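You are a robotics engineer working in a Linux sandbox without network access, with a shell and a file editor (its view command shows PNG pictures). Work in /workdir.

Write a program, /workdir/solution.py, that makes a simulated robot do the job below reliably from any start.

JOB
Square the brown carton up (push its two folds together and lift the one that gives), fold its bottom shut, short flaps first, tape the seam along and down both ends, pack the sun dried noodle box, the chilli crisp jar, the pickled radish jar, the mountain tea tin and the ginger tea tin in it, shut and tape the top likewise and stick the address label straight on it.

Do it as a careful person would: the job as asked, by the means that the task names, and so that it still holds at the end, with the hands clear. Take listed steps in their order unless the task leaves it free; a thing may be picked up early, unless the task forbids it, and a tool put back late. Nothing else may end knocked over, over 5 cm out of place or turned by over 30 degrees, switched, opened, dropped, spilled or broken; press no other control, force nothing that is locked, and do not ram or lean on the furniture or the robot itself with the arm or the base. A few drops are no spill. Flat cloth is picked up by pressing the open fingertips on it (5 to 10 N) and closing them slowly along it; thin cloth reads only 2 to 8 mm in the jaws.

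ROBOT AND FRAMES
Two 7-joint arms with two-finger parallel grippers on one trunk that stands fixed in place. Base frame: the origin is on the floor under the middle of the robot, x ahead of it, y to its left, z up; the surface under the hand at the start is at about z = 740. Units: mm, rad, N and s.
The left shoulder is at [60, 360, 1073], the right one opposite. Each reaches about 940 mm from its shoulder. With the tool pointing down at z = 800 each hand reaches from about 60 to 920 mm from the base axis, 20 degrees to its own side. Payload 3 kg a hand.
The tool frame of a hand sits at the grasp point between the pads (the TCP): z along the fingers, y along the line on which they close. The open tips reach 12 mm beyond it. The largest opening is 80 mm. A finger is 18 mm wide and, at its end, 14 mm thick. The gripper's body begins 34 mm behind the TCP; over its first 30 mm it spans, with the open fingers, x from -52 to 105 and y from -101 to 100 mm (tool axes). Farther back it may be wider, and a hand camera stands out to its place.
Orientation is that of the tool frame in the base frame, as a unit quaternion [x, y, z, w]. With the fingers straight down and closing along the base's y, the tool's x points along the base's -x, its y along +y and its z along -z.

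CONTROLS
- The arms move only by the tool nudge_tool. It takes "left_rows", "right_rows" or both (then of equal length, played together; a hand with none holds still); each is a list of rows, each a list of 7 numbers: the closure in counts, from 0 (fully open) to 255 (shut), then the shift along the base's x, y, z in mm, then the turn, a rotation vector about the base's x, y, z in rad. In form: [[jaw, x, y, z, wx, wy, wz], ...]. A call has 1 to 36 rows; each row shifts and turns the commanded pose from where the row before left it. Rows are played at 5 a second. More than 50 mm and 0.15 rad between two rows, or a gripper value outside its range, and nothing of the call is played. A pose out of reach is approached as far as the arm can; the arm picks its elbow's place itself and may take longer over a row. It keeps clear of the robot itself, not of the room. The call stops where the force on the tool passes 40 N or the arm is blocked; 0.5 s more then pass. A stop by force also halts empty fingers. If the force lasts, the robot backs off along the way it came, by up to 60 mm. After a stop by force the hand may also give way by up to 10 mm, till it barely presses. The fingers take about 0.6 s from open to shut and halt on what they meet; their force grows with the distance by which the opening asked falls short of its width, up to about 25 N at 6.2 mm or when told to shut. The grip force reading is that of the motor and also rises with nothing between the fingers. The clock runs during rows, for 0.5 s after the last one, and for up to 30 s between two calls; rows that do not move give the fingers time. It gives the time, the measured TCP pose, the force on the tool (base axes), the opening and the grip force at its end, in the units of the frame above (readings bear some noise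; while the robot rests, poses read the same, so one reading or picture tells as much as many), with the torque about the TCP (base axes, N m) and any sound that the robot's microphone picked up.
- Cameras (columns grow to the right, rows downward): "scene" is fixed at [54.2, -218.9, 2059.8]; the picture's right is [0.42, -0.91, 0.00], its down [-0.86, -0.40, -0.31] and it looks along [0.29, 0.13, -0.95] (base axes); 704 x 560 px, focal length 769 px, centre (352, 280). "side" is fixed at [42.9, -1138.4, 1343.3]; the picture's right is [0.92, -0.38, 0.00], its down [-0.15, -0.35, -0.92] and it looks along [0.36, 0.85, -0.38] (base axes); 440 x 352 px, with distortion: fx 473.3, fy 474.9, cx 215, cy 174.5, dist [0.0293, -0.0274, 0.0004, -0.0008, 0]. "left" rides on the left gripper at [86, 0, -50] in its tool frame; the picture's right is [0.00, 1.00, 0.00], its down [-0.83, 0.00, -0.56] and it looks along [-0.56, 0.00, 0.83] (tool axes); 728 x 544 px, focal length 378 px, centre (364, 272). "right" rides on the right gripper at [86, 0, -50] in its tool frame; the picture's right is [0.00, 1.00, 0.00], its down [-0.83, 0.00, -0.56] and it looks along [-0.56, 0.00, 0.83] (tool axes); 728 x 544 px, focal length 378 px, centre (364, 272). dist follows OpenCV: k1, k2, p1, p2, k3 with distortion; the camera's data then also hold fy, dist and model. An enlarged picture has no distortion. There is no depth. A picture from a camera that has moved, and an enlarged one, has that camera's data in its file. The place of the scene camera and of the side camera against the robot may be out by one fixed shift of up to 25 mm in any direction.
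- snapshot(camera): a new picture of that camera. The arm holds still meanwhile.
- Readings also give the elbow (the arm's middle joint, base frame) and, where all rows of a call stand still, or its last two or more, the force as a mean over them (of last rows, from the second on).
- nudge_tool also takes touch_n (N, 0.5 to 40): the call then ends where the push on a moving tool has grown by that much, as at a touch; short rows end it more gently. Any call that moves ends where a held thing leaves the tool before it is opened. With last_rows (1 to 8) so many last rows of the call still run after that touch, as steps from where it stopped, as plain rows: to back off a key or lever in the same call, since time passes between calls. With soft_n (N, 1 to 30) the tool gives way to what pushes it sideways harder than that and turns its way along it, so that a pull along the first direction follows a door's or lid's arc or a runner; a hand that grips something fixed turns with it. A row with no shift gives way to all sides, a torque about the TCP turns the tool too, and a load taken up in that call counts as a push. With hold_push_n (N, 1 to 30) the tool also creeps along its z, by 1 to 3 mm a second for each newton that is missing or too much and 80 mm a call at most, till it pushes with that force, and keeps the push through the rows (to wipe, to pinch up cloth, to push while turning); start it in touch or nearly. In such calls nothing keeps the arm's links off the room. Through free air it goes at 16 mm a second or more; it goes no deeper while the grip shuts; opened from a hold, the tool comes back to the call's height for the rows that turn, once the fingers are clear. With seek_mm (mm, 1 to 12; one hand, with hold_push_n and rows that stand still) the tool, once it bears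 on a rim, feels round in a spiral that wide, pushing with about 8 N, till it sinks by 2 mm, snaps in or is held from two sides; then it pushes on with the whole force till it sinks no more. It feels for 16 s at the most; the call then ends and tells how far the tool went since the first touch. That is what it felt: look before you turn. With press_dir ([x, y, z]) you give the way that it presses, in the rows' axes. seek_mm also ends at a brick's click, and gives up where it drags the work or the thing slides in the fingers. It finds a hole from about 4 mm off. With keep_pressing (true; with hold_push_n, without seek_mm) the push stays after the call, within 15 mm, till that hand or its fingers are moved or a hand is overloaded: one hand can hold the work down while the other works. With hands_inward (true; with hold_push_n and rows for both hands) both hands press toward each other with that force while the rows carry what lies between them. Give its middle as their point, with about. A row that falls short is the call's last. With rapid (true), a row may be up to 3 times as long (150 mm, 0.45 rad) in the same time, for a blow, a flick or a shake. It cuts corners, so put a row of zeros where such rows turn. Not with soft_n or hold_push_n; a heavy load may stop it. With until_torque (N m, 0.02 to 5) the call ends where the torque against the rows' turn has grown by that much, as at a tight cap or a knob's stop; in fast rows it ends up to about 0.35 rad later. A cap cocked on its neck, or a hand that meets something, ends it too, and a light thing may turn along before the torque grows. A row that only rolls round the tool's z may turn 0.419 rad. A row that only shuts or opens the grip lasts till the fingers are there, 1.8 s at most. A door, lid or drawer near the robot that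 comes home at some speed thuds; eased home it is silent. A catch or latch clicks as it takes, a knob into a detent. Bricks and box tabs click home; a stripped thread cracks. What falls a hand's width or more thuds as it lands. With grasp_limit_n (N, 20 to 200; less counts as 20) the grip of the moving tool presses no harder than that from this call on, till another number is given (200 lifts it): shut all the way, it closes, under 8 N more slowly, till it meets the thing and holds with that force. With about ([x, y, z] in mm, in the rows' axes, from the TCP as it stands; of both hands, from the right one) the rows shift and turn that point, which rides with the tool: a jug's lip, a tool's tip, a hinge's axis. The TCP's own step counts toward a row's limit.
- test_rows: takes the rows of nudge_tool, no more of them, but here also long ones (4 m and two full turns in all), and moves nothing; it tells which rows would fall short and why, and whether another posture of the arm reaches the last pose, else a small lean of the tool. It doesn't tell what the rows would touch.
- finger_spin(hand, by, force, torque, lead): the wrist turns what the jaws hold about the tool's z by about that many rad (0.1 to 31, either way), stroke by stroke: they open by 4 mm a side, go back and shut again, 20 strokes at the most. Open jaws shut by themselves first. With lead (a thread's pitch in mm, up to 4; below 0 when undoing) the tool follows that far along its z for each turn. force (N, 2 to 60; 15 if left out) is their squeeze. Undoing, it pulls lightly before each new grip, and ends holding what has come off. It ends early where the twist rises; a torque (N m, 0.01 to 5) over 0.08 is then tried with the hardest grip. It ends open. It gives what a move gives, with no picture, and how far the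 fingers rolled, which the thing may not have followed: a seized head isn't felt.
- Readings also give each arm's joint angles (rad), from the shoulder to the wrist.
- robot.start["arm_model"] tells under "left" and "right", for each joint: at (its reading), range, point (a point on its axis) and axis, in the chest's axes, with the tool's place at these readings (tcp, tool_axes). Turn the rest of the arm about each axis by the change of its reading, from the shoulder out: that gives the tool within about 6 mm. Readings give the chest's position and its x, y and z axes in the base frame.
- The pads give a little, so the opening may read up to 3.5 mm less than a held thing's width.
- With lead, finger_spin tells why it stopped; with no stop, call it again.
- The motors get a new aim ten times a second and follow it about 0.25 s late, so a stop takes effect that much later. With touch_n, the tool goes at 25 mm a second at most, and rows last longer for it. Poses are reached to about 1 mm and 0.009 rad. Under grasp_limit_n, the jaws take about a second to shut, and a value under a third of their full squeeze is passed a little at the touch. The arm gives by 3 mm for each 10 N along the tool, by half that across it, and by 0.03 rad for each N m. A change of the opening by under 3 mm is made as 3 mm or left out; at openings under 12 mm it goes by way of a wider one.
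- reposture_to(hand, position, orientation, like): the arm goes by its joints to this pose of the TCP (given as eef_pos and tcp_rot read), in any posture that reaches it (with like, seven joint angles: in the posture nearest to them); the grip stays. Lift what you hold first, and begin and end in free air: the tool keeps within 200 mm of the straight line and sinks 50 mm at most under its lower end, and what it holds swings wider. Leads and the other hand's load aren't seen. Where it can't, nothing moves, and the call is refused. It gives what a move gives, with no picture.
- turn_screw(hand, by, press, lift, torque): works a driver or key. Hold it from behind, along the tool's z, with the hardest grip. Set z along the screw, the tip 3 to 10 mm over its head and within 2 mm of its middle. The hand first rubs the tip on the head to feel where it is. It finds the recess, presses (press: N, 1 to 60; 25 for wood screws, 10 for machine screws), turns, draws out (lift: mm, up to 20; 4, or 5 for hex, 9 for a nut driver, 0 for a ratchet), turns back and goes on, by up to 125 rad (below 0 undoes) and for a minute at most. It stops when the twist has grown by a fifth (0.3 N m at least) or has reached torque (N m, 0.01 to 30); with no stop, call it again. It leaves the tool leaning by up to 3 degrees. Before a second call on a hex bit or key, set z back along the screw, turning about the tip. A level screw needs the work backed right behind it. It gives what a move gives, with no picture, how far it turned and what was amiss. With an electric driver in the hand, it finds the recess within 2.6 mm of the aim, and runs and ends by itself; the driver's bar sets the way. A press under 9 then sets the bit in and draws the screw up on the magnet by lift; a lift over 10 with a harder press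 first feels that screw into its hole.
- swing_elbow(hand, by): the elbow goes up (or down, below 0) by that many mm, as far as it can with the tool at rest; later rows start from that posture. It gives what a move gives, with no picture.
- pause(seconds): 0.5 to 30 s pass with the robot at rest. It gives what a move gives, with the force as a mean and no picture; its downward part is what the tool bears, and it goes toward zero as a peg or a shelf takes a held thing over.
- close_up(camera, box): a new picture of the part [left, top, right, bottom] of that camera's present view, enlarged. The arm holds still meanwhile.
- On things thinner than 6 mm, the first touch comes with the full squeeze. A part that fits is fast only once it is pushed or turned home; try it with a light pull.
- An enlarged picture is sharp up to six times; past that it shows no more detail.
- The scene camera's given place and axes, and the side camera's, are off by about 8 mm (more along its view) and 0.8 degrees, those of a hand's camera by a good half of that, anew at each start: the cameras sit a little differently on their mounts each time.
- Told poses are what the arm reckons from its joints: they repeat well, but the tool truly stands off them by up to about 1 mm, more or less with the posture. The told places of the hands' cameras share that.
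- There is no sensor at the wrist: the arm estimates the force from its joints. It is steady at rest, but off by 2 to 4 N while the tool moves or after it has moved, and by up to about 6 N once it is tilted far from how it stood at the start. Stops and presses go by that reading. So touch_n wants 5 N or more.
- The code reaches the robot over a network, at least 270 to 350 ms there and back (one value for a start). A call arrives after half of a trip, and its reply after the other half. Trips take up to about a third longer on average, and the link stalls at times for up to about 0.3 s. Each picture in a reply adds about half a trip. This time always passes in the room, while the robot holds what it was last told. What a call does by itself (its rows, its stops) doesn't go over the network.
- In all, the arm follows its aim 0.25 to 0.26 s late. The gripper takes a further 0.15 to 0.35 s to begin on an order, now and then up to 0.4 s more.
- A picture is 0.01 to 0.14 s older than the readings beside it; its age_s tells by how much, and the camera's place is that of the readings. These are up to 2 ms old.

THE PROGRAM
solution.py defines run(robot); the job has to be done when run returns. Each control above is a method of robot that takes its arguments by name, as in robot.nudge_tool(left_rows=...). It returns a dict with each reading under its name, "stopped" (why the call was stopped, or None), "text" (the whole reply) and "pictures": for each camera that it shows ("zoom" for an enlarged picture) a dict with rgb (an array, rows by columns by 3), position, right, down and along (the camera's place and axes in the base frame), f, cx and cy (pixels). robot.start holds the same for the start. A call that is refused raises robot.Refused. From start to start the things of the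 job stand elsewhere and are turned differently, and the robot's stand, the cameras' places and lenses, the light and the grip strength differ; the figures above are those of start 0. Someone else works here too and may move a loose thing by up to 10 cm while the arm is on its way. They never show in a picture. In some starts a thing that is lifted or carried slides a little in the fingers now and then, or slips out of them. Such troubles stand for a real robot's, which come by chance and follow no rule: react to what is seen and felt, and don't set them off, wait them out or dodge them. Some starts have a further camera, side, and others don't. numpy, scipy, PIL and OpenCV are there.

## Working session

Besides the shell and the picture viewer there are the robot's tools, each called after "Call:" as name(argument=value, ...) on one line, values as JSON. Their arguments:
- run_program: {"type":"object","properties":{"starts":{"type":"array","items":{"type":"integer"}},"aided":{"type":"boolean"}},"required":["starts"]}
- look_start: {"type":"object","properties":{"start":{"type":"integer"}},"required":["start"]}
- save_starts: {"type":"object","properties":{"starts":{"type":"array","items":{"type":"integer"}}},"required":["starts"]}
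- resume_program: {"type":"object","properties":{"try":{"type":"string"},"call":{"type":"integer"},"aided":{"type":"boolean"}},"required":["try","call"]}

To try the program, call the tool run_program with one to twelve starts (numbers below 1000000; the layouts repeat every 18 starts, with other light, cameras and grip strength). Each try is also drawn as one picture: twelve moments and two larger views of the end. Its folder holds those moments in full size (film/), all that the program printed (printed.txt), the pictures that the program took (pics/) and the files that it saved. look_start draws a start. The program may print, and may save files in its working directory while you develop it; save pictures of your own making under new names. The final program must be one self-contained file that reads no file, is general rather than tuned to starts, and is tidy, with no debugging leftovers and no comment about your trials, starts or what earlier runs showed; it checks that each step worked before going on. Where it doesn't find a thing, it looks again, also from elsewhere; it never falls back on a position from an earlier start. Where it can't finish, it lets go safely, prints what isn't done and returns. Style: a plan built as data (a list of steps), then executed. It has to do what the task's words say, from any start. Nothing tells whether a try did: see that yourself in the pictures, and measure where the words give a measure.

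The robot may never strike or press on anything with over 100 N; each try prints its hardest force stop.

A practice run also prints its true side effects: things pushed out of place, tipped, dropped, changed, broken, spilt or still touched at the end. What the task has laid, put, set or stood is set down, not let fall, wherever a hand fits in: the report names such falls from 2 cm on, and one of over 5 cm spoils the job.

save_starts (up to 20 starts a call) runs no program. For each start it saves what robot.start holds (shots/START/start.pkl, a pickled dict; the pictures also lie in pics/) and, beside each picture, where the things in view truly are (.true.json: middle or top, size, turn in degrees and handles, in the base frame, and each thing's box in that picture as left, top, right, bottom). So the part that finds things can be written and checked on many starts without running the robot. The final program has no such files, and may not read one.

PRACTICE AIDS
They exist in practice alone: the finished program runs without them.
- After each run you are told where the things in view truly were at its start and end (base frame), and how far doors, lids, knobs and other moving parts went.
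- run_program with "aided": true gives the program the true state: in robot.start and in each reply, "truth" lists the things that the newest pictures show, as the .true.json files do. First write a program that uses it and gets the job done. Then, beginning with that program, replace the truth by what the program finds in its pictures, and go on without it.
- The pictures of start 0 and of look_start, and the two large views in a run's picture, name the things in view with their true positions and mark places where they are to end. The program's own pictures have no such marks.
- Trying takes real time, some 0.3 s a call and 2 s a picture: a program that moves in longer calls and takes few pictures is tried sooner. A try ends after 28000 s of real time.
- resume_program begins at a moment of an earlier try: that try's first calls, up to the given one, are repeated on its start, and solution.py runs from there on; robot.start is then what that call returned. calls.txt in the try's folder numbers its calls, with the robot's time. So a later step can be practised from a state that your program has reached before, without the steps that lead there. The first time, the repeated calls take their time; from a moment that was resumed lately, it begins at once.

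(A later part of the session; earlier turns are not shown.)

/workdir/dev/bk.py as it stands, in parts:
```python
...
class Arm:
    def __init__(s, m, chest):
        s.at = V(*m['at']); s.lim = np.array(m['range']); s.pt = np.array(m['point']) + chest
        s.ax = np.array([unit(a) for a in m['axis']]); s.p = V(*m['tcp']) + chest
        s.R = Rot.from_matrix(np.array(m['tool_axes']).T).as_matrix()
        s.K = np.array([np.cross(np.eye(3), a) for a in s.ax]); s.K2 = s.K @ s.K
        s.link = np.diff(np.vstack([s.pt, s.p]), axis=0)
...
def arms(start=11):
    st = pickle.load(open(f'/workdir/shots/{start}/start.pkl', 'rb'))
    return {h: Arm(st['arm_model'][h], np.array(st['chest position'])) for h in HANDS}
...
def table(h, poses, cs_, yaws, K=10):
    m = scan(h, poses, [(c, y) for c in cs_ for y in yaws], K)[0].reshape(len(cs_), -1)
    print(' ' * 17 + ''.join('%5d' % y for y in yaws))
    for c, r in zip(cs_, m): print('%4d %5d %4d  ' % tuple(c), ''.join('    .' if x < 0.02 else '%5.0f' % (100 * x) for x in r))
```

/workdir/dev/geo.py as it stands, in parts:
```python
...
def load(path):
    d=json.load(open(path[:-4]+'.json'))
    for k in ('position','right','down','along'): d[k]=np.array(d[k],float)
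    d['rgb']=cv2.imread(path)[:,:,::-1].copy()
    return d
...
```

```bash
cd /workdir; for r in 015; do echo "=== $r"; sed -n '/^def run/,$p' runs/${r}_start11/solution.py; cut -c1-170 runs/${r}_start11/printed.txt | tail -22; done; for r in 021 022; do echo == $r; cut -c1-170 runs/${r}_start11/printed.txt | grep -v "off " | tail -22; done; head -3 runs/021_start11/calls.txt; wc -l runs/0{15,16,20,21,22}_start11/calls.txt
```

```text
=== 015
def run(robot):
    b = Bot(robot)
    RL = fzx(-Z, Y); RR = fzx(-Z, Y)
    yl, yr, x = 48, -292, 378
    b.path(left=[([x, yl+14, 754], RL), ([x, yl+8, 754], RL)], right=[([x, yr-14, 754], RR), ([x, yr-8, 754], RR)], step=5)
    OUT = np.array([[-8,0,12],[-52,0,-42],[-52,0,-80]], float)
    def stage(a, pre):
        c, s = cs(a); tilt = np.interp(a, [15, 55, 95, 115], [0, 12, 12, 24])
        R = rot(X, -tilt) @ RL
        n = V(0, s, c); hinge = V(x, yl, 744)
        L = at([x, yl, 742], R, [-8, 0, 12])[0]
        L[2] += max(0, 742 - (L + R @ V(8, 0, 12))[2])
        need = max([4 * s] + [(4 - (L + R @ o - hinge) @ n) / s for o in OUT[1:]]) if a > 40 else 4 * s
        L = L + Y * (need - pre)
        C = hinge - 200 * Y + 140 * V(0, -c, s)
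        d = np.interp(a, [2, 60, 100, 128], [7, 10, 10, 22])
        tip = C - Y * 4 * s - Z * d
        if a > 90: tip = C - 4 * n - d * V(0, -c, s)
        return (L, R), at(tip + pre * Y, RR, [8, 0, 12])
    def run1(lst, **kw):
        w = [stage(*e) for e in lst]
        b.path(left=[e[0] for e in w], right=[e[1] for e in w], **kw)
    run1([(2, 9.5)], step=1.5)
    run1([(a, np.interp(a, [2, 6, 14, 25], [9.5, 9.5, 4.5, 2.5])) for a in np.arange(3, 26, 1.)])
    for a0, a1 in ((25, 64), (64, 90), (90, 105), (105, 117), (117, 128), (128, 110), (110, 80)):
        run1([(a, 2.5 if a1 > a0 else np.interp(a, [90, 128], [-2, 2.5])) for a in np.linspace(a0, a1, 11)[1:]], tag=str(a1))
        b.snap('side', ('left wall', 'inside'), box=[60, 130, 320, 340])
    b.path(left=[(b.cmd['left'][0] + V(0, 15, 0), None), (b.cmd['left'][0] + V(0, 15, 200), None)], right=[(b.cmd['right'][0] + V(0, -15, 0), None), (b.cmd['right'][0] + V(0, -100, 100), None)])
    b.snap('side', ('left wall', 'inside'), box=[60, 130, 320, 340])
64 t 48.4 | l [378.8  64.5 753.9] F[ 0.8  4.8 -2.8] w0.0 | r [ 378.5 -222.7  873.6] F[ 0.7 -5.2  4.7] w0.0 
    off left [ 0.8  3.3 -1.5] 0.005
   SNAP C inside [336.0, -49.0, 814.0] y-90.0 tNone; C left wall 63.6
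90 t 51.8 | l [378.5  94.3 755.4] F[2.5 3.2 2.9] w0.0 | r [ 378.4 -161.8  886.5] F[-0.4 -5.2  1.5] w0.0 
   SNAP C inside [335.0, -50.0, 813.0] y-90.0 tNone; C left wall 90.0
105 t 55.2 | l [379.  109.5 754.4] F[ 1.6  9.1 -3.2] w0.0 | r [ 378.1 -131.4  881.2] F[ -0.8 -14.2   5.1] w0.0 
    >> heard: thud, thud
    off left [ 1.   5.2 -1.5] 0.016
    off right [ 0.1 -3.1  0.7] 0.002
   SNAP C inside [335.0, -15.0, 844.0] y-90.0 tNone; C left wall 83.8
117 t 58.6 | l [378.9 125.4 755. ] F[ 0.4 17.6 -1.7] w0.0 | r [ 380.  -111.3  866.4] F[  0.3 -25.    7. ] w0.0 
    off left [ 0.9  6.2 -1.2] 0.039
    off right [ 2.  -5.9 -0.8] 0.006
   SNAP 
128 t 62.0 | l [378.4 150.9 754.8] F[ 1.   2.1 -1.2] w0.0 | r [378.2 -89.  851.5] F[ 1.2 -4.9  0.4] w0.0 
   SNAP 
110 t 65.4 | l [378.3 112.6 754.8] F[-0.1  3.   0. ] w0.0 | r [ 378.3 -120.7  875.7] F[ 0.7 -3.4  0.2] w0.0 
   SNAP 
80 t 68.8 | l [378.7  86.7 754.4] F[ 1.9  3.1 -1.1] w0.0 | r [ 378.3 -189.5  884.1] F[ 0.  -0.9  0.3] w0.0 
   SNAP 
 t 71.6 | l [378.5 101.8 953.6] F[-0.1  0.6 -1.6] w0.0 | r [ 378.1 -290.9  984. ] F[ 0.1 -0.9  0.5] w0.0 
   SNAP 
== 021
 t 58.5 | r [ 377.3 -260.7  818.4] F[1.4 0.3 0.4] w59.3 
 t 59.7 | l [378.7  59.4 754.1] F[2.2 5.9 0.2] w0.0 | r [ 378.2 -251.1  808.5] F[ 0.1 -8.1  2.5] w60.4 
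   SNAP C inside [335.0, -50.0, 813.0] y-90.0 tNone; C left wall 23.9
 t 65.5 | l [380.4   5.5 759.6] F[-0.1 16.  11.1] w0.0 | r [ 378.  -216.7  891.1] F[  1.2 -12.5   1.7] w61.6 
   SNAP C inside [336.0, -128.0, 813.0] y-91.0 tNone; C left wall 84.8
pause t 76.9 | l [380.3   5.2 759.5] F[ 0.1 15.5 10.7] w0.0 | r [ 377.9 -216.5  891.2] F[  0.8 -11.9   2.4] w61.6 
pause t 87.8 | l [380.3   5.  759.3] F[ 0.  14.8 10.2] w0.0 | r [ 377.9 -216.4  891.3] F[  0.8 -11.4   2.7] w61.6 
pause t 98.7 | l [380.2   4.7 759.1] F[ 0.  14.   9.5] w0.0 | r [ 378.  -216.2  891.4] F[  0.8 -11.    2.9] w61.6 
 t 103.5 | l [377.6 -35.  754.6] F[ 1.2 -1.4  0.2] w0.0 | r [ 377.7 -336.5  847. ] F[-1.2  0.4  0.4] w59.3 
   SNAP C inside [335.0, -146.0, 813.0] y-90.0 tNone; C left wall 41.3
== 022
 t 68.2 | l [376.9  27.1 754.1] F[ 0.8 15.2 -2.4] w0.0 | r [ 377.4 -174.5  882.2] F[  1.2 -14.1  -1.6] w62.3 
   SNAP C left wall 116.1
 t 70.1 | l [376.4  38.  754.2] F[ 1.3  0.6 -2.3] w0.0 
   SNAP C inside [334.0, -142.0, 816.0] y-90.0 tNone; C left wall 113.0
 t 73.1 | l [ 375.7   97.4 1005.3] F[ 1.6  0.1 -1.4] w0.0 
125 t 77.2 | r [ 377.2 -120.2  862.2] F[0.7 0.5 0. ] w59.7 
   SNAP C inside [335.0, -117.0, 813.0] y-90.0 tNone; C left wall 127.4
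150 t 80.7 | r [378.7 -95.8 850.1] F[-0.9  0.4  2.6] w59.7 stopped in row 11 (right hand): the force on the tool passed its limit at 49 N (the readings are from after the
    >> stops so far: 1, the hardest at 49 N
   SNAP C inside [337.0, -102.0, 813.0] y-90.0 tNone; C left wall 135.0
120 t 82.8 | r [381.5 -94.3 850.2] F[1.6 1.1 2.4] w59.7 stopped in row 3 (right hand): the force on the tool passed its limit at 60 N (the readings are from after the sto
    >> stops so far: 2, the hardest at 60 N
   SNAP C inside [340.0, -98.0, 813.0] y-90.0 tNone; C left wall 135.0
95 t 88.2 | r [ 378.  -190.   890.6] F[-1.   0.5  1.4] w59.7 
    >> stops so far: 2, the hardest at 60 N
   SNAP C left wall 97.3
75 t 92.7 | r [ 377.9 -238.5  895.7] F[1.  1.8 0. ] w59.3 
    >> stops so far: 2, the hardest at 60 N
   SNAP C left wall 89.6
 t 94.5 | r [ 377.9 -279.1  955.2] F[0.  1.  1.9] w59.3 
    >> stops so far: 2, the hardest at 60 N
   SNAP C left wall 89.6
1 3.1 s nudge_tool
2 6.3 s nudge_tool
3 8.3 s nudge_tool
  36 runs/015_start11/calls.txt
  19 runs/016_start11/calls.txt
  36 runs/020_start11/calls.txt
  34 runs/021_start11/calls.txt
  45 runs/022_start11/calls.txt
 170 total
```

```bash
mkdir -p /workdir/src; cd /workdir/src
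cat > a_core.py <<'E'
"""Sets up a flat carton, packs it, tapes it and labels it with two arms. Units: mm, N, degrees."""
import math

import cv2
import numpy as np
from scipy.spatial.transform import Rotation

X, Y, Z = np.eye(3)
HANDS = ('left', 'right')
OTHER = {'left': 'right', 'right': 'left'}
SIDE = {'left': 1, 'right': -1}
TABLE = 740.0
HIGH = 1090.0                       # height at which the hands travel


class Trouble(Exception):
    """A step did not work."""


# ---------------------------------------------------------------- geometry

def vec(*values):
    return np.array(values, float)


def unit(v):
    return np.asarray(v, float) / np.linalg.norm(v)


def cos_sin(angle):
    return math.cos(math.radians(angle)), math.sin(math.radians(angle))


def shift(x=0.0, y=0.0, z=0.0):
    T = np.eye(4)
    T[:3, 3] = x, y, z
    return T


def turn(axis, angle):
    T = np.eye(4)
    T[:3, :3] = Rotation.from_rotvec(unit(axis) * math.radians(angle)).as_matrix()
    return T


def stand(x, y, yaw, z=TABLE):
    return shift(x, y, z) @ turn(Z, yaw)


def axes(z, x):
    """The orientation whose z axis is z and whose x axis is nearest to x."""
    z = unit(z)
    x = unit(x - z * np.dot(x, z))
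    T = np.eye(4)
    T[:3, :3] = np.column_stack([x, np.cross(z, x), z])
    return T


def touch(place, orientation, part=(0, 0, 0)):
    """The tool pose that brings the tool's point `part` to `place`."""
    return shift(*place) @ orientation @ shift(*-vec(*part))


def apply(T, points):
    return np.asarray(points, float) @ T[..., :3, :3].swapaxes(-1, -2) + (T[:3, 3] if T.ndim == 2 else T[..., None, :3, 3])


def yaw_of(T):
    return math.degrees(math.atan2(T[1, 0], T[0, 0]))


def wrap(angle, period=360):
    return (angle + period / 2) % period - period / 2


def raised(T, height=HIGH):
    return shift(z=max(0, height - T[2, 3])) @ T


def difference(a, b):
    return b[:3, 3] - a[:3, 3], Rotation.from_matrix(b[:3, :3] @ a[:3, :3].T).as_rotvec()


def blend(a, b, share):
    move, spin = difference(a, b)
    T = shift(*(a[:3, 3] + move * share))
    T[:3, :3] = Rotation.from_rotvec(spin * share).as_matrix() @ a[:3, :3]
    return T


def row_count(a, b, step, spin_step):
    move, spin = difference(a, b)
    return max(1, math.ceil(max(np.linalg.norm(move) / step, np.linalg.norm(spin) / spin_step) - 1e-6))


def filled(poses, step=45, spin_step=0.2):
    out = [poses[0]]
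    for a, b in zip(poses, poses[1:]):
        n = row_count(a, b, step, spin_step)
        out += [blend(a, b, k / n) for k in range(1, n + 1)]
    return np.array(out)


DOWN = axes(-Z, -X)                 # fingers down, closing along y, camera toward the robot


def box_distance(box, centres, radii):
    """Distances from spheres to a box, which is given as (pose, half sizes)."""
    outside = np.abs(apply(np.linalg.inv(box[0]), centres)) - box[1]
    return np.linalg.norm(np.maximum(outside, 0), axis=-1) + np.minimum(outside.max(-1), 0) - radii
E
cat > b_arm.py <<'E'


# ---------------------------------------------------------------- the arms' kinematics and outline

def beads(a, b, radius, count):
    return [np.r_[vec(*a) + (vec(*b) - vec(*a)) * t, radius] for t in np.linspace(0, 1, count)]


HAND_BODY = np.array(beads((0, -80, -54), (0, 80, -54), 21, 9) + beads((0, -76, -78), (0, 76, -78), 25, 7)
                     + beads((-38, 0, -55), (-38, 0, -68), 17, 2) + beads((96, 0, -57), (104, 0, -61), 20, 2)
                     + beads((0, 0, -219), (0, 0, -137), 45, 3) + [[58, 0, -125, 28]])
LINK_BEADS = 21                     # the first spheres of an outline belong to the links, the rest to the hand


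class Arm:
    """Works on whole batches of joint vectors."""

    def __init__(self, model, chest):
        self.zero, self.limits = np.array(model['at']), np.array(model['range'])
        self.axis = np.array([unit(a) for a in model['axis']])
        self.shoulder = np.add(model['point'][0], chest)
        self.link = np.diff(np.vstack([model['point'], model['tcp']]), axis=0)
        self.tool = Rotation.from_matrix(np.array(model['tool_axes']).T).as_matrix()
        self.cross = np.array([np.cross(np.eye(3), a) for a in self.axis])
        self.cross2 = self.cross @ self.cross

    def forward(self, q):
        """Gives the tool's place and orientation and each joint's place and axis."""
        angle = (q - self.zero)[..., None, None]
        joint = np.eye(3) + np.sin(angle) * self.cross + (1 - np.cos(angle)) * self.cross2
        R, places, directions = np.eye(3), [np.broadcast_to(self.shoulder, q.shape[:-1] + (3,))], []
        for i in range(7):
            R = R @ joint[..., i, :, :]
            directions.append(R @ self.axis[i])
            places.append(places[-1] + R @ self.link[i])
        return places[-1], R @ self.tool, np.stack(places[:-1], -2), np.stack(directions, -2)

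    def solve(self, q, pose, rounds):
        middle, half = self.limits.mean(1), np.ptp(self.limits, axis=1) / 2
        for k in range(rounds + 1):
            p, R, places, directions = self.forward(q)
            error = np.concatenate([(pose[..., :3, 3] - p) / 300,
                                    Rotation.from_matrix(pose[..., :3, :3] @ R.swapaxes(1, 2)).as_rotvec()], -1)
            if k == rounds:
                return q, 300 * np.linalg.norm(error, axis=1)
            J = np.concatenate([np.cross(directions, p[:, None] - places) / 300, directions], -1)
            W = np.clip(1.02 - ((q - middle) / half) ** 6, 0.02, 1)[..., None] * J
            dq = (W @ np.linalg.solve(J.swapaxes(1, 2) @ W + 1e-4 * np.eye(6), error[..., None]))[..., 0]
            q = np.clip(q + dq * np.minimum(1, 0.4 / (np.abs(dq).max(1, keepdims=True) + 1e-9)), *self.limits.T)

    def follow(self, q, poses):
        """Joint paths along the poses from each of q, and how far (rad) they stay from limits and singular postures."""
        path, margin = [], np.inf
        for k in range(poses.shape[-3]):
            q, error = self.solve(q, poses[..., k, :, :], 3 if k else 25)
            free = np.minimum(q - self.limits[:, 0], self.limits[:, 1] - q).min(-1)
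            free = np.minimum(free, np.minimum(np.abs(q[:, 5]) - 0.05, q[:, 3] - 0.5))
            margin = np.minimum(margin, free - np.maximum(error - 0.5, 0) / 10)
            path.append(q)
        return np.stack(path, 1), margin

    def outline(self, q, load=None):
        """Spheres (centres, radii) round the links, the hand and what it holds."""
        p, R, places, directions = self.forward(q)
        elbow, wrist, a4, a5, a6 = places[..., 3, :], places[..., 4, :], *np.moveaxis(directions[..., 3:6, :], -2, 0)
        fore = a5 * np.sign((a5 * (wrist - elbow)).sum(-1, keepdims=True))
        links = [(places[..., 0, :], places[..., 2, :], 62, 5), (elbow - 45 * a4, elbow + 45 * a4, 60, 3),
                 (wrist - 354 * fore, wrist - 234 * fore, 57, 3),
                 (wrist - 194 * fore + 45 * a6, wrist - 64 * fore + 82 * a6, 40, 4),
                 (wrist - 5 * a6, wrist + 82 * a6, 48, 3), (wrist, p - 207 * R[..., 2], 46, 3)]
        hand = HAND_BODY if load is None else np.vstack([HAND_BODY, load])
        centres = np.stack([a + (b - a) * t for a, b, _, n in links for t in np.linspace(0, 1, n)], -2)
        centres = np.concatenate([centres, p[..., None, :] + hand[:, :3] @ R.swapaxes(-1, -2)], -2)
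        return centres, np.r_[[r for _, _, r, n in links for _ in range(n)], hand[:, 3]]

    def seeds(self, count):
        low, high = vec(-1, -0.5, -0.8, 1.2, -2.4, 0.6, -3.0), vec(1, 0.8, 0.8, 2.6, 2.4, 2.2, 1.6)
        return np.random.default_rng(0).uniform(low, high, (count, 7))


def arm_gap(a, b):
    """The least distance between two outlines, hand against hand left out."""
    gaps = np.linalg.norm(a[0][..., :, None, :] - b[0][..., None, :, :], axis=-1) - a[1][:, None] - b[1]
    gaps[..., LINK_BEADS:, LINK_BEADS:] = np.inf
    return gaps.min((-1, -2))
E
cat > c_rig.py <<'E'


# ---------------------------------------------------------------- moving

class Rig:
    """The robot, with the poses and openings that its hands were last told."""

    def __init__(self, robot):
        self.robot, self.now = robot, robot.start
        self.arms = {h: Arm(robot.start['arm_model'][h], robot.start['chest position']) for h in HANDS}
        self.aim = {h: self.pose(h) for h in HANDS}
        self.jaws = {h: 80 for h in HANDS}
        self.load = {h: None for h in HANDS}        # spheres round what a hand holds
        self.furniture = [(shift(z=TABLE - 500), vec(3000, 3000, 580))]

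    def pose(self, hand):
        T = shift(*self.now[hand + '_eef_pos'])
        T[:3, :3] = Rotation.from_quat(self.now[hand + '_tcp_rot']).as_matrix()
        return T

    def joints(self, hand):
        return np.array(self.now[hand + '_joint angles'])

    def force(self, hand):
        return np.array(self.now[hand + '_force'])

    def width(self, hand):
        return self.now[hand + '_grip_width']

    def move_both(self, ways, step=45.0, spin=0.14, **options):
        """Plays equally long lists of poses, or of (pose, opening), for one or both hands. True if they ran through."""
        rows, aim = {h: [] for h in ways}, dict(self.aim)
        for points in zip(*ways.values()):
            goals = {}
            for hand, point in zip(ways, points):
                goals[hand], self.jaws[hand] = point if isinstance(point, tuple) else (point, self.jaws[hand])
            n = max(row_count(aim[h], goals[h], step, spin) for h in ways)
            for hand in ways:
                closure = round(255 * (1 - self.jaws[hand] / 80))
                rows[hand] += [[closure] + (np.concatenate(difference(aim[hand], goals[hand])) / n).tolist()] * n
            aim.update(goals)
        for first in range(0, max(map(len, rows.values())), 36):
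            self.now = self.robot.nudge_tool(**{h + '_rows': rows[h][first:first + 36] for h in ways}, **options)
            if self.now['stopped'] or 'out of reach' in self.now['text'] or 'other arm' in self.now['text']:
                self.aim = {h: self.pose(h) for h in HANDS}
                if 'touch_n' in options and 'limit' not in (self.now['stopped'] or 'limit'):
                    return False
                raise Trouble(self.now['stopped'] or 'a pose is out of reach')
        self.aim = aim
        return True

    def move(self, hand, *points, **options):
        return self.move_both({hand: points}, **options)

    def grip(self, hand, opening, **options):
        self.move(hand, (self.aim[hand], opening), **options)

    def rise(self, hand, height=HIGH):
        if self.aim[hand][2, 3] < height - 20:
            self.move(hand, raised(self.aim[hand], height))

    def rate(self, hand, paths, margin, others=()):
        """Scores joint paths by their margin and by the room that they leave to the furniture and to the other arm."""
        outline = self.arms[hand].outline(paths[:, ::2], self.load[hand])
        links = outline[0][..., :LINK_BEADS, :], outline[1][:LINK_BEADS]
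        score = np.minimum(margin, 0.6)
        for box in self.furniture:
            score = np.minimum(score, box_distance(box, *links).min((1, 2)) / 100)
        for other in others:
            score = np.minimum(score, arm_gap(outline, other).min(1) / 150)
        return score - 0.04 * np.abs(paths[..., [0, 2]]).max(1).sum(1) - 0.02 * np.abs(paths[..., 4]).max(1)

    def posture(self, hand, stroke, others=()):
        """The joint path that suits the stroke best, and its score."""
        arm = self.arms[hand]
        paths, margin = arm.follow(np.vstack([self.joints(hand), arm.seeds(31)]), filled(stroke))
        score = self.rate(hand, paths, margin, others) + 0.1 * (np.abs(paths[:, 0] - self.joints(hand)).max(1) < 1)
        return paths[score.argmax()], score.max()

    def outline(self, hand):
        return self.arms[hand].outline(self.joints(hand), self.load[hand])

    def reach(self, hand, stroke, others=None):
        """Goes through free air to the stroke's first pose, in a posture from which the arm can follow all of it."""
        self.rise(hand)
        path, score = self.posture(hand, stroke, [self.outline(OTHER[hand])] if others is None else others)
        if score < -0.15:
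            raise Trouble('the %s arm cannot reach its work' % hand)
        self.reposture(hand, stroke[0], path[0])
        return path

    def reposture(self, hand, pose, joints):
        try:
            self.now = self.robot.reposture_to(hand=hand, position=pose[:3, 3].tolist(), like=joints.tolist(),
                                               orientation=Rotation.from_matrix(pose[:3, :3]).as_quat().tolist())
        except self.robot.Refused as refusal:
            raise Trouble(str(refusal))
        self.aim[hand] = self.pose(hand)
        if self.now['stopped']:
            raise Trouble(self.now['stopped'])

    def park(self, hand):
        place = shift(330, 480 * SIDE[hand], HIGH + 30) @ DOWN
        if np.linalg.norm(difference(self.aim[hand], place)[0]) > 10:
            self.reach(hand, [place])
E
cat > e_carton.py <<'E'


# ---------------------------------------------------------------- strokes, in the frame of the standing carton:
# origin in the middle of the walls, x across the seam and away from the robot, y along the seam, z up

BOTTOM_UP, UPRIGHT = TABLE + 119, TABLE + 52        # height of that origin
LID = 52                                            # outer face of the shut flaps
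ACROSS = axes(-Z, Y)                                # fingers down, closing across the seam


def short_flap_pose(side, angle, press):
    """The shut fingers on the free edge of a short flap."""
    c, s = cos_sin(angle)
    return shift(-28, side * (102 - 71 * s + 4 * c), 56 + 71 * c + 4 * s - press) @ DOWN


def pinch_pose(side, angle, end=-1, out=0):
    """The jaws round the end of a long flap; `out` draws them off it along the hinge."""
    return (shift(70 * side, 0, 48) @ turn(Y, -angle * side) @ shift(2 * side, end * (91 + out), 54)
            @ axes(-end * Y, Z))


def pinch_stroke(side, start=0):
    return ([pinch_pose(side, start, out=70), pinch_pose(side, start)]
            + [pinch_pose(side, a) for a in np.linspace(start, 60, 12)[1:]] + [pinch_pose(side, 60, out=70)])


def holder_pose(along, bearing, lean, camera, height):
    """One open finger on each long flap, the hand leaning toward `bearing`."""
    return (shift(0, along, LID + height) @ turn(Z, bearing) @ turn(X, -lean) @ axes(-Z, camera * Y)
            @ shift(-8 * camera, 0, -12))


DROOP = 19                                          # the tape gun sags till its handle lies on the hand's camera
GUN_IN_HAND = turn(Y, DROOP)                        # gun axes: x toward the handle's tail, z toward the plate
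ROLLER = vec(-186, -34.4, 0)
GUN_BODY = np.array(beads((113, 0, 0), (-10, 0, 0), 19, 6) + beads((-150, -15, -12), (-180, -28, -12), 19, 2)
                    + beads((-150, -15, 12), (-180, -28, 12), 19, 2)
                    + [[30 * math.cos(a) - 78, 30 * math.sin(a) + 27, 0, 34] for a in np.arange(6) * math.pi / 3])
GUN_BODY[:, :3] = apply(GUN_IN_HAND, GUN_BODY[:, :3])


def gun_pose(along, height, slope, way=-1):
    """The roller's axis `along` the pull, which runs toward way * y; the handle rises at `slope` over the pull."""
    c, s = cos_sin(slope)
    return touch((0, way * along, height), axes(way * X, vec(0, way * c, s)), ROLLER) @ np.linalg.inv(GUN_IN_HAND)
E
cat > z_dev.py <<'E'


# ================================================================ development only
import pickle, time, sys
np.set_printoptions(precision=1, suppress=True, linewidth=200)
class Spy:
    """counts the calls and prints one line for each"""
    def __init__(s, robot, n=0, loud=True):
        s.r = robot; s.n = n; s.Refused = robot.Refused; s.start = dict(robot.start); s.loud = loud; s.T = {}
        if 'left_eef_pos' not in s.start: s.start.update(s.pause(seconds=0.5))
        if 'arm_model' not in s.start: s.start.update(ARM0)
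    def __getattr__(s, name):
        def call(**kw):
            try: r = getattr(s.r, name)(**kw)
            except s.Refused as e:
                print('REFUSED', name, str(e)[:200]); raise
            s.n += 1
            if 'truth' in r and r.get('pictures'): s.T = {t['name']: t for t in r['truth']}
            hands = [h for h in HANDS if h + '_rows' in kw or kw.get('hand') == h]
            extra = [l for l in r['text'].split('\n') if l and not l.startswith(('t:', 'left_', 'right_', 'chest', 'stops so far', 'hardest press'))] if hands else []
            if hands and (s.loud or extra):
                print('%3d' % s.n, ' | '.join('%s %s F%s w%.0f' % (h[0], np.round(r[h + '_eef_pos']).astype(int), np.round(r[h + '_force']).astype(int), r[h + '_grip_width']) for h in hands),
                      *([np.array(r[hands[0] + '_joint angles'])] if name == 'reposture_to' else []), *[e[:150] for e in extra])
            return r
        return call
def snap(rig, names=('wall', 'bottom'), cam='side', box=None, around=None, size=200):
    spy = rig.robot
    if around is not None:
        c = CAMS[cam]; d = vec(*around) - c['position']; z = d @ c['along']
        u, v, r = c['cx'] + c['f'] * (d @ c['right']) / z, c['cy'] + c['f'] * (d @ c['down']) / z, c['f'] * size / z
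        H, W = c['shape']; box = [int(max(0, u - r)), int(max(0, v - r * .8)), int(min(W, u + r)), int(min(H, v + r * .8))]
    spy.close_up(camera=cam, box=box) if box else spy.snapshot(camera=cam)
    out = []
    for n, t in sorted(spy.T.items()):
        if any(k in n for k in names) and 'leaflet' not in n:
            n = n.replace('brown carton ', '').replace(' flap', '').replace('bottom', 'b').replace(' top', ' t')
            out.append('%s %.0f' % (n, t['now']) if 'now' in t else '%s %s y%s t%s' % (n, t.get('centre', t.get('top')), t.get('yaw'), t.get('tilt')))
    print('%3d SNAP' % spy.n, '; '.join(out))
    return spy.T
def true_carton(rig, near, which='bottom'):
    T = snap(rig, ('left wall', which), around=near[:3, 3], size=260)
    if 'brown carton' not in T or 'brown carton back wall' not in T: T = {**snap(rig, (), cam='scene'), **T}
    f, k = vec(*T['brown carton']['centre']), vec(*T['brown carton back wall']['centre'])
    F = stand(*(f + k)[:2] / 2, yaw_of(near) + wrap(T['brown carton']['yaw'] - 90 - yaw_of(near), 180), (f + k)[2] / 2)
    print('    carton', F[:3, 3], 'yaw %.1f' % yaw_of(F), 'tilt', T['brown carton']['tilt'], 'skew', (k - f) @ F[:3, 1]); return F
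E
cat > /workdir/dev/mk.py <<'E'
"""mk.py START TAIL: builds solution.py from src/ with the development tail"""
import sys, glob, pickle, numpy as np
st = pickle.load(open(f'/workdir/shots/{int(sys.argv[1]) % 18}/start.pkl', 'rb'))
cams = {c: {**{k: np.array(p[k]).tolist() for k in ('position', 'right', 'down', 'along', 'f', 'cx', 'cy')}, 'shape': p['rgb'].shape[:2]} for c, p in st['pictures'].items() if c in ('side', 'scene')}
s = ''.join(open(f).read() for f in sorted(glob.glob('/workdir/src/*.py')))
s += 'CAMS = %r\nARM0 = %r\n' % (cams, {'arm_model': st['arm_model']})
open('/workdir/solution.py', 'w').write(s + (open(sys.argv[2]).read() if sys.argv[2] != '-' else sys.stdin.read()))
E
cat > /workdir/dev/off.py <<'E'
"""offline use of the program's parts"""
import glob, pickle, sys
exec(''.join(open(f).read() for f in sorted(glob.glob('/workdir/src/*.py'))))
class Fake:
    Refused = RuntimeError
    def __init__(s, n): s.start = pickle.load(open(f'/workdir/shots/{n}/start.pkl', 'rb'))
rig = Rig(Fake(11))
def hand_gap(Tl, Tr, load=None, wl=80):
    f = np.array(beads((0,wl/2+7,4),(0,wl/2+13,-26),10,3) + beads((0,-wl/2-7,4),(0,-wl/2-13,-26),10,3))
    a = np.vstack([HAND_BODY, f]); b = HAND_BODY if load is None else np.vstack([HAND_BODY, load])
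    return (np.linalg.norm(apply(Tl, a[:, :3])[:, None] - apply(Tr, b[:, :3])[None], axis=-1) - a[:, 3, None] - b[:, 3]).min()
E
cd /workdir; cat > /tmp/h5.py <<'E'
exec(open('/workdir/dev/off.py').read())
F=stand(410,-190,0,BOTTOM_UP)
for e1 in (95,110):
  first=[gun_pose(-140,2,e1),gun_pose(-110,2,e1),gun_pose(-110,52,e1),gun_pose(-104,62,105),gun_pose(-85,62,105)]
  rest=[gun_pose(104,62,60),gun_pose(112,52,35),gun_pose(112,0,35),gun_pose(112,0,65)]
  path,sc=rig.posture('right',[F@p for p in first+rest]); print(e1,'right',sc,path[0],path[-1])
  n=len(filled(first)); O=rig.arms['right'].outline(path[:n:2],GUN_BODY); out=[]
  for al in (-70,):
   for be in (0,30,45,60,120,135,150,180):
    for lean in (0,15,30,45):
     for cam in (1,-1):
      H=holder_pose(al,be,lean,cam,-2); g=min(hand_gap(H,T,GUN_BODY) for T in filled(first))
      if g>20:
        p,s=rig.posture('left',[F@holder_pose(al,be,lean,cam,60),F@H],[(c,O[1]) for c in O[0]]); out.append((round(s,2),round(g),al,be,lean,cam,p[-1]))
  for o in sorted(out,key=lambda o:-o[0])[:8]: print('  ',*o)
E
time python3 /tmp/h5.py
```

```text
95 right 0.6033247201811629 [-0.2  0.8  0.9  1.6  0.3  2.   1. ] [-1.   0.5  1.   2.   0.   2.2 -0. ]
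   0.26 42 -70 45 45 1 [-0.9 -1.2  1.9  1.9  1.8  0.5 -0.7]
   0.23 39 -70 30 45 1 [-1.  -1.   2.   1.9  2.   0.5 -1.2]
   0.18 62 -70 45 30 1 [-1.1 -0.9  2.1  1.8  1.2  0.5 -0.4]
   0.17 37 -70 30 30 1 [-1.  -1.2  1.8  1.8  1.7  0.9 -0.8]
   0.17 42 -70 60 45 1 [ 1.1  0.5 -0.1  1.9 -1.4  0.3  1.8]
   0.17 42 -70 60 45 -1 [ 1.1  0.5 -0.1  1.9 -1.4  0.3 -1.3]
   0.16 52 -70 60 30 1 [-1.1 -1.   2.   1.8  1.1  0.6  0. ]
   0.04 46 -70 30 45 -1 [ 1.1  0.6  0.1  1.5  2.6 -0.2  0.6]
110 right 0.5622434400921879 [0.5 0.7 0.1 1.3 0.6 2.2 1. ] [ 0.   0.3 -0.1  2.   0.1  2.2 -0.4]
   0.13 39 -70 30 45 1 [-1.  -1.   2.   1.9  2.   0.5 -1.2]
   0.01 42 -70 45 45 1 [-0.9 -1.2  1.9  1.9  1.8  0.5 -0.7]
   -0.02 46 -70 30 15 1 [ 1.   0.6  0.1  1.7 -0.1  0.6  0. ]
   -0.03 42 -70 60 45 1 [-0.9 -1.5  1.7  1.9  1.7  0.6 -0.1]
   -0.04 46 -70 30 45 -1 [ 1.   0.6  0.2  2.   0.5 -0.3 -3.6]
   -0.04 62 -70 45 30 1 [ 1.   0.5  0.   1.9 -0.6  0.2  0.8]
   -0.07 37 -70 30 30 1 [-1.  -1.2  1.8  1.8  1.7  0.9 -0.8]
   -0.08 72 -70 45 15 1 [ 1.   0.6  0.1  1.7 -0.2  0.6  0.4]
real	0m5.639s
user	0m4.777s
sys	0m0.778s
```

```bash
cd /workdir; cat > src/f_steps.py <<'E'


# ---------------------------------------------------------------- steps

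def best_of(rig, options, others=None):
    """Of (hand, stroke, ...) options, the one that the arms can follow best."""
    def score(option):
        near = [rig.outline(OTHER[option[0]])] if others is None else others
        return rig.posture(option[0], option[1], near)[1]
    return max(options, key=score)


def clear_of_table(carton, foot, gap):
    """The carton's pose, moved up or down till its lowest edge is `gap` over the table."""
    lowest = min(apply(carton, (x, 0, z))[2] for x in (-74, 74) for z in (-foot, 119))
    return shift(z=TABLE + gap - lowest) @ carton


def stand_up(rig, lying, goal):
    """Takes the lying carton by its upper long flap and stands it at the goal with that flap up."""
    foot, pitch = goal[2, 3] - TABLE, 35

    def rolled(angle):
        return lying @ shift(-74, 0, -foot) @ turn(Y, angle) @ shift(74, 0, foot)

    def option(hand, camera):
        def on_flap(carton, skew=0):
            return carton @ shift(72, 0, 100) @ turn(Y, skew) @ axes(-Z, camera * Y)
        start = on_flap(lying, pitch)
        before = shift(*lying[:3, 2] * 55) @ start
        lift = [(on_flap(rolled(a), pitch - a), 7 + 28 * math.tan(math.radians(pitch - a))) for a in range(0, pitch + 1, 5)]
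        carry = [on_flap(clear_of_table(blend(rolled(pitch), goal, s), foot, 14)) for s in np.linspace(0, 1, 9)]
        end = on_flap(goal)
        return hand, [raised(before), before, start] + carry + [end, raised(end)], lift, carry

    hand, stroke, lift, carry = best_of(rig, [option(h, c) for h in HANDS for c in (1, -1)], others=[])
    rig.park(OTHER[hand])
    rig.reach(hand, stroke)
    rig.move(hand, (stroke[1], 80), stroke[2], step=30)
    rig.grip(hand, lift[0][1])
    rig.move(hand, *lift[1:], step=8)
    rig.grip(hand, 0)
    if not 1.5 < rig.width(hand) < 8:
        raise Trouble('the flap is not in the jaws')
    rig.move(hand, *carry, step=20)
    rig.move(hand, stroke[-2], step=4)
    rig.grip(hand, 40)
    rig.move(hand, stroke[-1])


def fold_short_flap(rig, carton, hand, side, peak):
    arc = [short_flap_pose(side, a, 3.5) for a in np.linspace(0, peak, 19)]
    back = [short_flap_pose(side, a, 0) for a in np.linspace(peak, 45, 6)[1:]] + [short_flap_pose(side, 45, -70)]
    arc, back = [carton @ p for p in arc], [carton @ p for p in back]
    over = shift(z=10) @ arc[0]
    rig.reach(hand, [raised(over), over] + arc + back)
    rig.move(hand, (over, 0))
    rig.move(hand, arc[0], step=3)
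    rig.move(hand, *arc[1:], step=8)
    rig.move(hand, *back, step=20)


def fold_long_flaps(rig, carton, start=0):
    """The right hand rolls each long flap in by its end while the left holds down what is folded."""
    def place(*poses):
        return [carton @ p for p in poses]

    def on_far_flap(height):
        return carton @ touch((36, 60, LID + height), turn(Y, 25) @ DOWN, (-8, 0, 12))

    far, near = place(*pinch_stroke(1, start)), place(*pinch_stroke(-1, start))
    hold, over_hold = place(shift(-38, 0, 56) @ DOWN, shift(-38, 0, 160) @ DOWN)
    over_both, on_both, shut = place(*[shift(0, 70, 60 + h) @ ACROSS for h in (75, 22, 2)])
    rig.park('right')
    left = rig.reach('left', [raised(hold), hold, over_hold, on_far_flap(95), on_far_flap(0), on_far_flap(75), over_both, shut])
    rig.move('left', (shift(z=60) @ hold, 80))
    rig.move('left', hold, step=10)
    rig.reach('right', [raised(far[0])] + far + near + [raised(near[-1])])
    for stroke in (far, near):
        rig.move('right', (stroke[0], 50), step=30)
        rig.move('right', stroke[1], step=20)
        rig.grip('right', 0)
        if not 1.5 < rig.width('right') < 8:
            raise Trouble('the long flap is not in the jaws')
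        rig.move('right', *stroke[2:-1])
        if stroke is far:
            rig.move('left', over_hold, (on_far_flap(95), 0), on_far_flap(40))
            rig.move('left', on_far_flap(21), step=8)
        else:
            rig.move('left', (on_far_flap(75), 80), over_both, shift(z=28) @ on_both, step=30)
            rig.move('left', on_both, step=8)
        rig.grip('right', 12)
        rig.move('right', stroke[-1], step=15)
        rig.move('left', on_far_flap(-1) if stroke is far else shut, step=6)
    rig.move('left', over_both, step=15)


def gun_grasp(gun):
    """`gun` has its origin under the roll's middle and its x toward the roller."""
    return gun @ shift(-78, -27.3, 29) @ DOWN @ turn(Y, 3 - DROOP)


def take_gun(rig, gun):
    grasp = gun_grasp(gun)
    over = shift(z=70) @ grasp
    rig.reach('right', [raised(over), over, grasp])
    rig.move('right', (over, 50))
    rig.move('right', grasp, step=15)
    rig.grip('right', 0)
    rig.move('right', shift(z=25) @ grasp, step=6)
    rig.load['right'] = GUN_BODY
    rig.move('right', shift(z=120) @ grasp, step=20)
E
cat > /tmp/t.py <<'E'
def true_gun(rig, near):
    T = snap(rig, ('tape',), around=near); t = T['red tape gun']
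    return stand(*t['handles'][0][:2], t['yaw']) @ shift(125, 27.3)
def run(robot):
    rig = Rig(Spy(robot, 44)); rig.furniture.append((stand(774, -150, 0, 873) @ shift(-48) @ turn(Y, 20), vec(5, 210, 141)))
    rig.jaws = {'left': 0, 'right': 60}
    rig.rise('right'); rig.rise('left')
    lying = stand(378, -113.5, 0, TABLE + 74) @ turn(Y, -90)
    F = stand(410, -165, 0, BOTTOM_UP)
    stand_up(rig, lying, F)
    F = true_carton(rig, F)
    rig.park('left'); fold_short_flap(rig, F, 'right', -1, 108); F = true_carton(rig, F)
    rig.park('right'); fold_short_flap(rig, F, 'left', 1, 108); F = true_carton(rig, F)
    fold_long_flaps(rig, F); F = true_carton(rig, F)
    rig.park('left'); rig.rise('right')
    take_gun(rig, true_gun(rig, (500, -369, 769))); snap(rig, ('tape',), around=(500, -369, 869))
E
python3 dev/mk.py 11 /tmp/t.py
```

```text
(no output)
```

Call:
resume_program(try="022_start11", call=44, aided=true)

```text
start 11: the program crashed; ended at 222 s after 60 calls; force stops 2, the hardest at 60 N; side effects: gp carton back bottom is still touched; gp carton front bottom is still touched; picture: runs/050_start11/film.png
truly, at the start (base frame, mm): brown carton middle [378.0, -52.0, 742.0], turned -90.0 degrees; sun dried noodle box middle [630.0, -45.0, 760.0], turned -90.0 degrees; brown carton inside top [336.0, -52.0, 813.0], turned -90.0 degrees; chilli crisp jar middle [311.0, 208.0, 772.0], turned -33.0 degrees; pickled radish jar middle [332.0, 110.0, 772.0], turned 99.0 degrees; mountain tea tin middle [460.0, 184.0, 774.0], turned -88.0 degrees; ginger tea tin middle [518.0, 116.0, 774.0], turned -79.0 degrees; address label middle [625.0, 143.0, 815.0], turned -86.0 degrees; carton leaflet middle [774.0, -150.0, 873.0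], turned -90.0 degrees; brown carton back top flap middle [462.0, -192.0, 751.0], turned to 0.0 degrees (shut 90.0, open 0.0); red tape gun middle [500.0, -369.0, 769.0], turned 7.0 degrees; brown carton right top flap middle [458.0, -222.0, 744.0], turned to -0.0 degrees (shut 90.0, open 0.0); brown carton front top flap middle [461.0, -52.0, 742.0], turned to 0.0 degrees (shut 90.0, open 0.0); brown carton left top flap middle [457.0, -22.0, 748.0], turned to 0.0 degrees (shut 90.0, open 0.0); brown carton back wall middle [378.0, -192.0, 751.0], turned to 178.0 degrees (shut 90.0, open 0.0); brown carton right wall middle [378.0, -222.0, 744.0], turned to 2.0 degrees (shut 90.0, open 0.0)
truly, at the end (base frame, mm): brown carton middle [342.0, -157.0, 859.0], turned -92.0 degrees; sun dried noodle box middle [630.0, -45.0, 760.0], turned -90.0 degrees; brown carton inside top [413.0, -160.0, 901.0], turned -92.0 degrees; chilli crisp jar middle [311.0, 208.0, 772.0], turned -33.0 degrees; pickled radish jar middle [371.0, 225.0, 772.0], turned 99.0 degrees; mountain tea tin middle [442.0, 225.0, 774.0], turned -90.0 degrees; ginger tea tin middle [505.0, 225.0, 774.0], turned -90.0 degrees; address label middle [625.0, 143.0, 815.0], turned -86.0 degrees; red tape gun middle [500.0, -369.0, 769.0], turned 7.0 degrees; brown carton right top flap middle [409.0, -263.0, 779.0], turned to 0.0 degrees (shut 90.0, open 0.0); brown carton right wall middle [409.0, -263.0, 859.0], turned to 88.7 degrees (shut 90.0, open 0.0); brown carton right bottom flap middle [411.0, -228.0, 905.0], turned to 87.7 degrees (shut 90.0, open 0.0); brown carton back top flap middle [483.0, -166.0, 775.0], turned to 2.9 degrees (shut 90.0, open 0.0); brown carton back wall middle [485.0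, -166.0, 859.0], turned to 91.3 degrees (shut 90.0, open 0.0); brown carton front top flap middle [341.0, -157.0, 775.0], turned to -1.3 degrees (shut 90.0, open 0.0); brown carton back bottom flap middle [458.0, -165.0, 930.0], turned to 49.4 degrees (shut 90.0, open 0.0)
truly, parts that move: brown carton back top flap turns from 90 (shut) to 0 (open) degrees: 0 at the start, 0 to 2.9 on the way, 2.9 at the end; brown carton right top flap turns from 90 (shut) to 0 (open) degrees: -0 at the start, -0 to -0 on the way, 0 at the end; brown carton front top flap turns from 90 (shut) to 0 (open) degrees: 0 at the start, -1.3 to 1.4 on the way, -1.3 at the end; brown carton left top flap turns from 90 (shut) to 0 (open) degrees: 0 at the start, 0 to 0 on the way, -0 at the end; brown carton back wall turns from 90 (shut) to 0 (open) degrees: 178 at the start, 45 to 178 on the way, 91.3 at the end; brown carton right wall turns from 90 (shut) to 0 (open) degrees: 2 at the start, 2 to 135 on the way, 88.7 at the end; brown carton right bottom flap turns from 90 (shut) to 0 (open) degrees: -0 at the start, -0 to 113.8 on the way, 87.7 at the end; brown carton back bottom flap turns from 90 (shut) to 0 (open) degrees: 0 at the start, -2 to 85.4 on the way, 49.4 at the end
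.887]
 91 l [407 -98 970] F[0 0 0] w80 left joints allow a turn about the tool's z of: [3.142, -2.618]
 92 l [408 -98 942] F[ 1 -1  2] w80 left joints allow a turn about the tool's z of: [3.665, -2.793]
 93 r [ 387 -260  937] F[1 2 3] w12 right joints allow a turn about the tool's z of: [0.698, -4.887]
 94 r [ 387 -330  936] F[2 4 2] w12 right joints allow a turn about the tool's z of: [0.698, -4.887]
 95 l [408 -99 929] F[ 1 -1 14] w79 left joints allow a turn about the tool's z of: [3.665, -2.793]
 96 l [407 -98 995] F[ 1  0 -1] w80 left joints allow a turn about the tool's z of: [3.142, -2.618]
 97 SNAP back b 49; front b 36; left b 87; left wall 88; right b 88
    carton [ 418.  -166.5  859. ] yaw 1.0 tilt 90 skew -3.512994222125217
 98 l [ 407  -98 1090] F[ 1  0 -1] w80 left joints allow a turn about the tool's z of: [2.967, -2.618]
 99 l [ 330  480 1119] F[ 2 -2  0] w80 [-0.  -0.9 -0.3  2.7 -0.2  1.4 -0.2]
100 r [ 388 -330 1091] F[0 3 1] w12 right joints allow a turn about the tool's z of: [0.349, -6.283]
101 SNAP red tape gun [500.0, -369.0, 769.0] y7.0 t0
102 r [ 456 -392 1090] F[0 0 0] w12 [-0.6 -0.7  0.5  2.7  0.5  0.9 -0.6]
103 r [ 456 -392  839] F[ 1 -1  0] w50 right joints allow a turn about the tool's z of: [3.316, -4.363]
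104 r [ 459 -393  795] F[-1  0 -1] w50 right joints allow a turn about the tool's z of: [3.665, -4.712] the right forearm leant on something, up to 53 N stopped in row 5 (right hand): the arm was blocked (forearm on something outside); the commanded pose is now the measured one
Traceback (most recent call last):
  File "solution.py", line 521, in run
    take_gun(rig, true_gun(rig, (500, -369, 769))); snap(rig, ('tape',), around=(500, -369, 869))
    ~~~~~~~~^^^^^^^^^^^^^^^^^^^^^^^^^^^^^^^^^^^^^^
  File "solution.py", line 454, in take_gun
    rig.move('right', grasp, step=15)
    ~~~~~~~~^^^^^^^^^^^^^^^^^^^^^^^^^
  File "solution.py", line 248, in move
    return self.move_both({hand: points}, **options)
           ~~~~~~~~~~~~~~^^^^^^^^^^^^^^^^^^^^^^^^^^^
  File "solution.py", line 243, in move_both
    raise Trouble(self.now['stopped'] or 'a pose is out of reach')
<run_path>.Trouble: stopped in row 5 (right hand): the arm was blocked (forearm on something outside); the commanded pose is now the measured one
```

```bash
cd /workdir; sed 's/\(left\|right\) joints allow[^]]*\]//g' runs/050_start11/printed.txt | head -58 | cut -c1-170
```

```text
 45 r [ 377 -279 1090] F[ 0  1 -1] w59 
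 46 l [ 376   98 1090] F[ 2 -1 -2] w0 
 47 r [ 330 -481 1120] F[0 0 1] w59 [-0.  -0.9 -0.3  2.7 -0.2  1.4 -0.2]
 48 l [ 223 -113 1090] F[ 1 -1  0] w0 [ 1.3 -0.1  0.2  2.3 -1.1  1.2  0.5]
 49 l [ 278 -114  886] F[ 1 -1 -2] w80 
 50 l [ 278 -114  886] F[ 0  0 -2] w27 
 51 l [ 401 -114  986] F[ 0  0 -2] w6 
 52 l [ 401 -113  986] F[ 0 -1 -2] w3 
 53 l [ 481 -165  974] F[ 1  0 -2] w3 
 54 l [ 482 -165  960] F[ 2 -1  2] w3 
 55 l [ 482 -165  960] F[ 2 -1 -1] w40 
 56 l [ 482 -165 1091] F[ 4  0 -1] w40 
 57 SNAP back b 0; front b 0; left b -0; left wall 87; right b 0
    carton [ 410.  -167.5  859. ] yaw 0.0 tilt 90 skew -7.0
 58 l [ 330  480 1120] F[ 2  0 -1] w40 [-0.  -0.9 -0.3  2.7 -0.2  1.4 -0.2]
 59 r [ 382 -273 1090] F[-1  0  1] w59 [ 0.3 -0.7 -0.   2.7 -0.   1.2  0.3]
 60 r [ 382 -273  992] F[ 1 -2  1] w0 
 61 r [ 382 -273  986] F[-1 -2  9] w0 
 62 r [ 382 -200  895] F[0 3 6] w0 
 63 r [ 382 -223 1038] F[-1 -1  0] w0 
 64 SNAP back b 0; front b 0; left b -0; left wall 88; right b 58
    carton [ 408.5 -165.5  859. ] yaw 0.0 tilt 90 skew -5.0
 65 r [ 382 -222 1090] F[1 1 0] w0 
 66 r [ 330 -480 1120] F[1 0 1] w0 [-0.  -0.9 -0.3  2.7 -0.2  1.4 -0.2]
 67 l [ 380  -60 1090] F[ 2 -1 -1] w40 [ 0.9 -0.1  0.   2.1 -0.   1.1  0.9]
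 68 l [382 -59 993] F[ 0 -2  0] w0 
 69 l [382 -59 986] F[0 0 6] w0 
 70 l [ 382 -132  896] F[1 0 6] w0 
 71 l [ 381 -110 1039] F[ 1  1 -3] w0 
 72 SNAP back b 0; front b 0; left b 58; left wall 88; right b 58
    carton [ 409.  -168.5  859. ] yaw 1.0 tilt 90 skew -3.512994222125217
 73 l [ 381 -110 1090] F[ 1  0 -1] w0 
 74 l [ 372 -169 1090] F[2 0 0] w0 [ 1.   0.2  0.1  1.8 -0.   1.2  1.1]
 75 l [ 370 -168  975] F[-1  0 -2] w80 
 76 l [ 370 -169  917] F[1 0 4] w79 
 77 r [ 483 -328 1090] F[1 3 2] w0 [-0.2  0.  -0.3  2.4  1.2  1.9  0.7]
 78 r [ 484 -328  961] F[1 3 2] w50 
 79 r [ 483 -258  961] F[-1  3  2] w50 
 80 r [ 483 -258  961] F[-2  2  2] w3 
 81 r [ 436 -260  936] F[4 2 2] w3 
 82 l [ 441 -108  966] F[ 3 -2  0] w0 
 83 l [ 441 -108  948] F[ 2 -1  5] w0 
 84 r [ 435 -260  936] F[1 2 1] w12 
 85 r [ 437 -330  936] F[0 3 0] w12 
 86 l [ 442 -108  928] F[1 1 7] w0 
 87 r [ 340 -331  962] F[2 2 1] w50 
 88 r [ 339 -261  961] F[1 2 1] w50 
 89 r [ 339 -261  962] F[3 3 2] w3 
 90 r [ 387 -260  936] F[1 1 2] w3 
 91 l [407 -98 970] F[0 0 0] w80 
 92 l [408 -98 942] F[ 1 -1  2] w80 
 93 r [ 387 -260  937] F[1 2 3] w12 
 94 r [ 387 -330  936] F[2 4 2] w12 
 95 l [408 -99 929] F[ 1 -1 14] w79 
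 96 l [407 -98 995] F[ 1  0 -1] w80 
 97 SNAP back b 49; front b 36; left b 87; left wall 88; right b 88
    carton [ 418.  -166.5  859. ] yaw 1.0 tilt 90 skew -3.512994222125217
 98 l [ 407  -98 1090] F[ 1  0 -1] w80 
```

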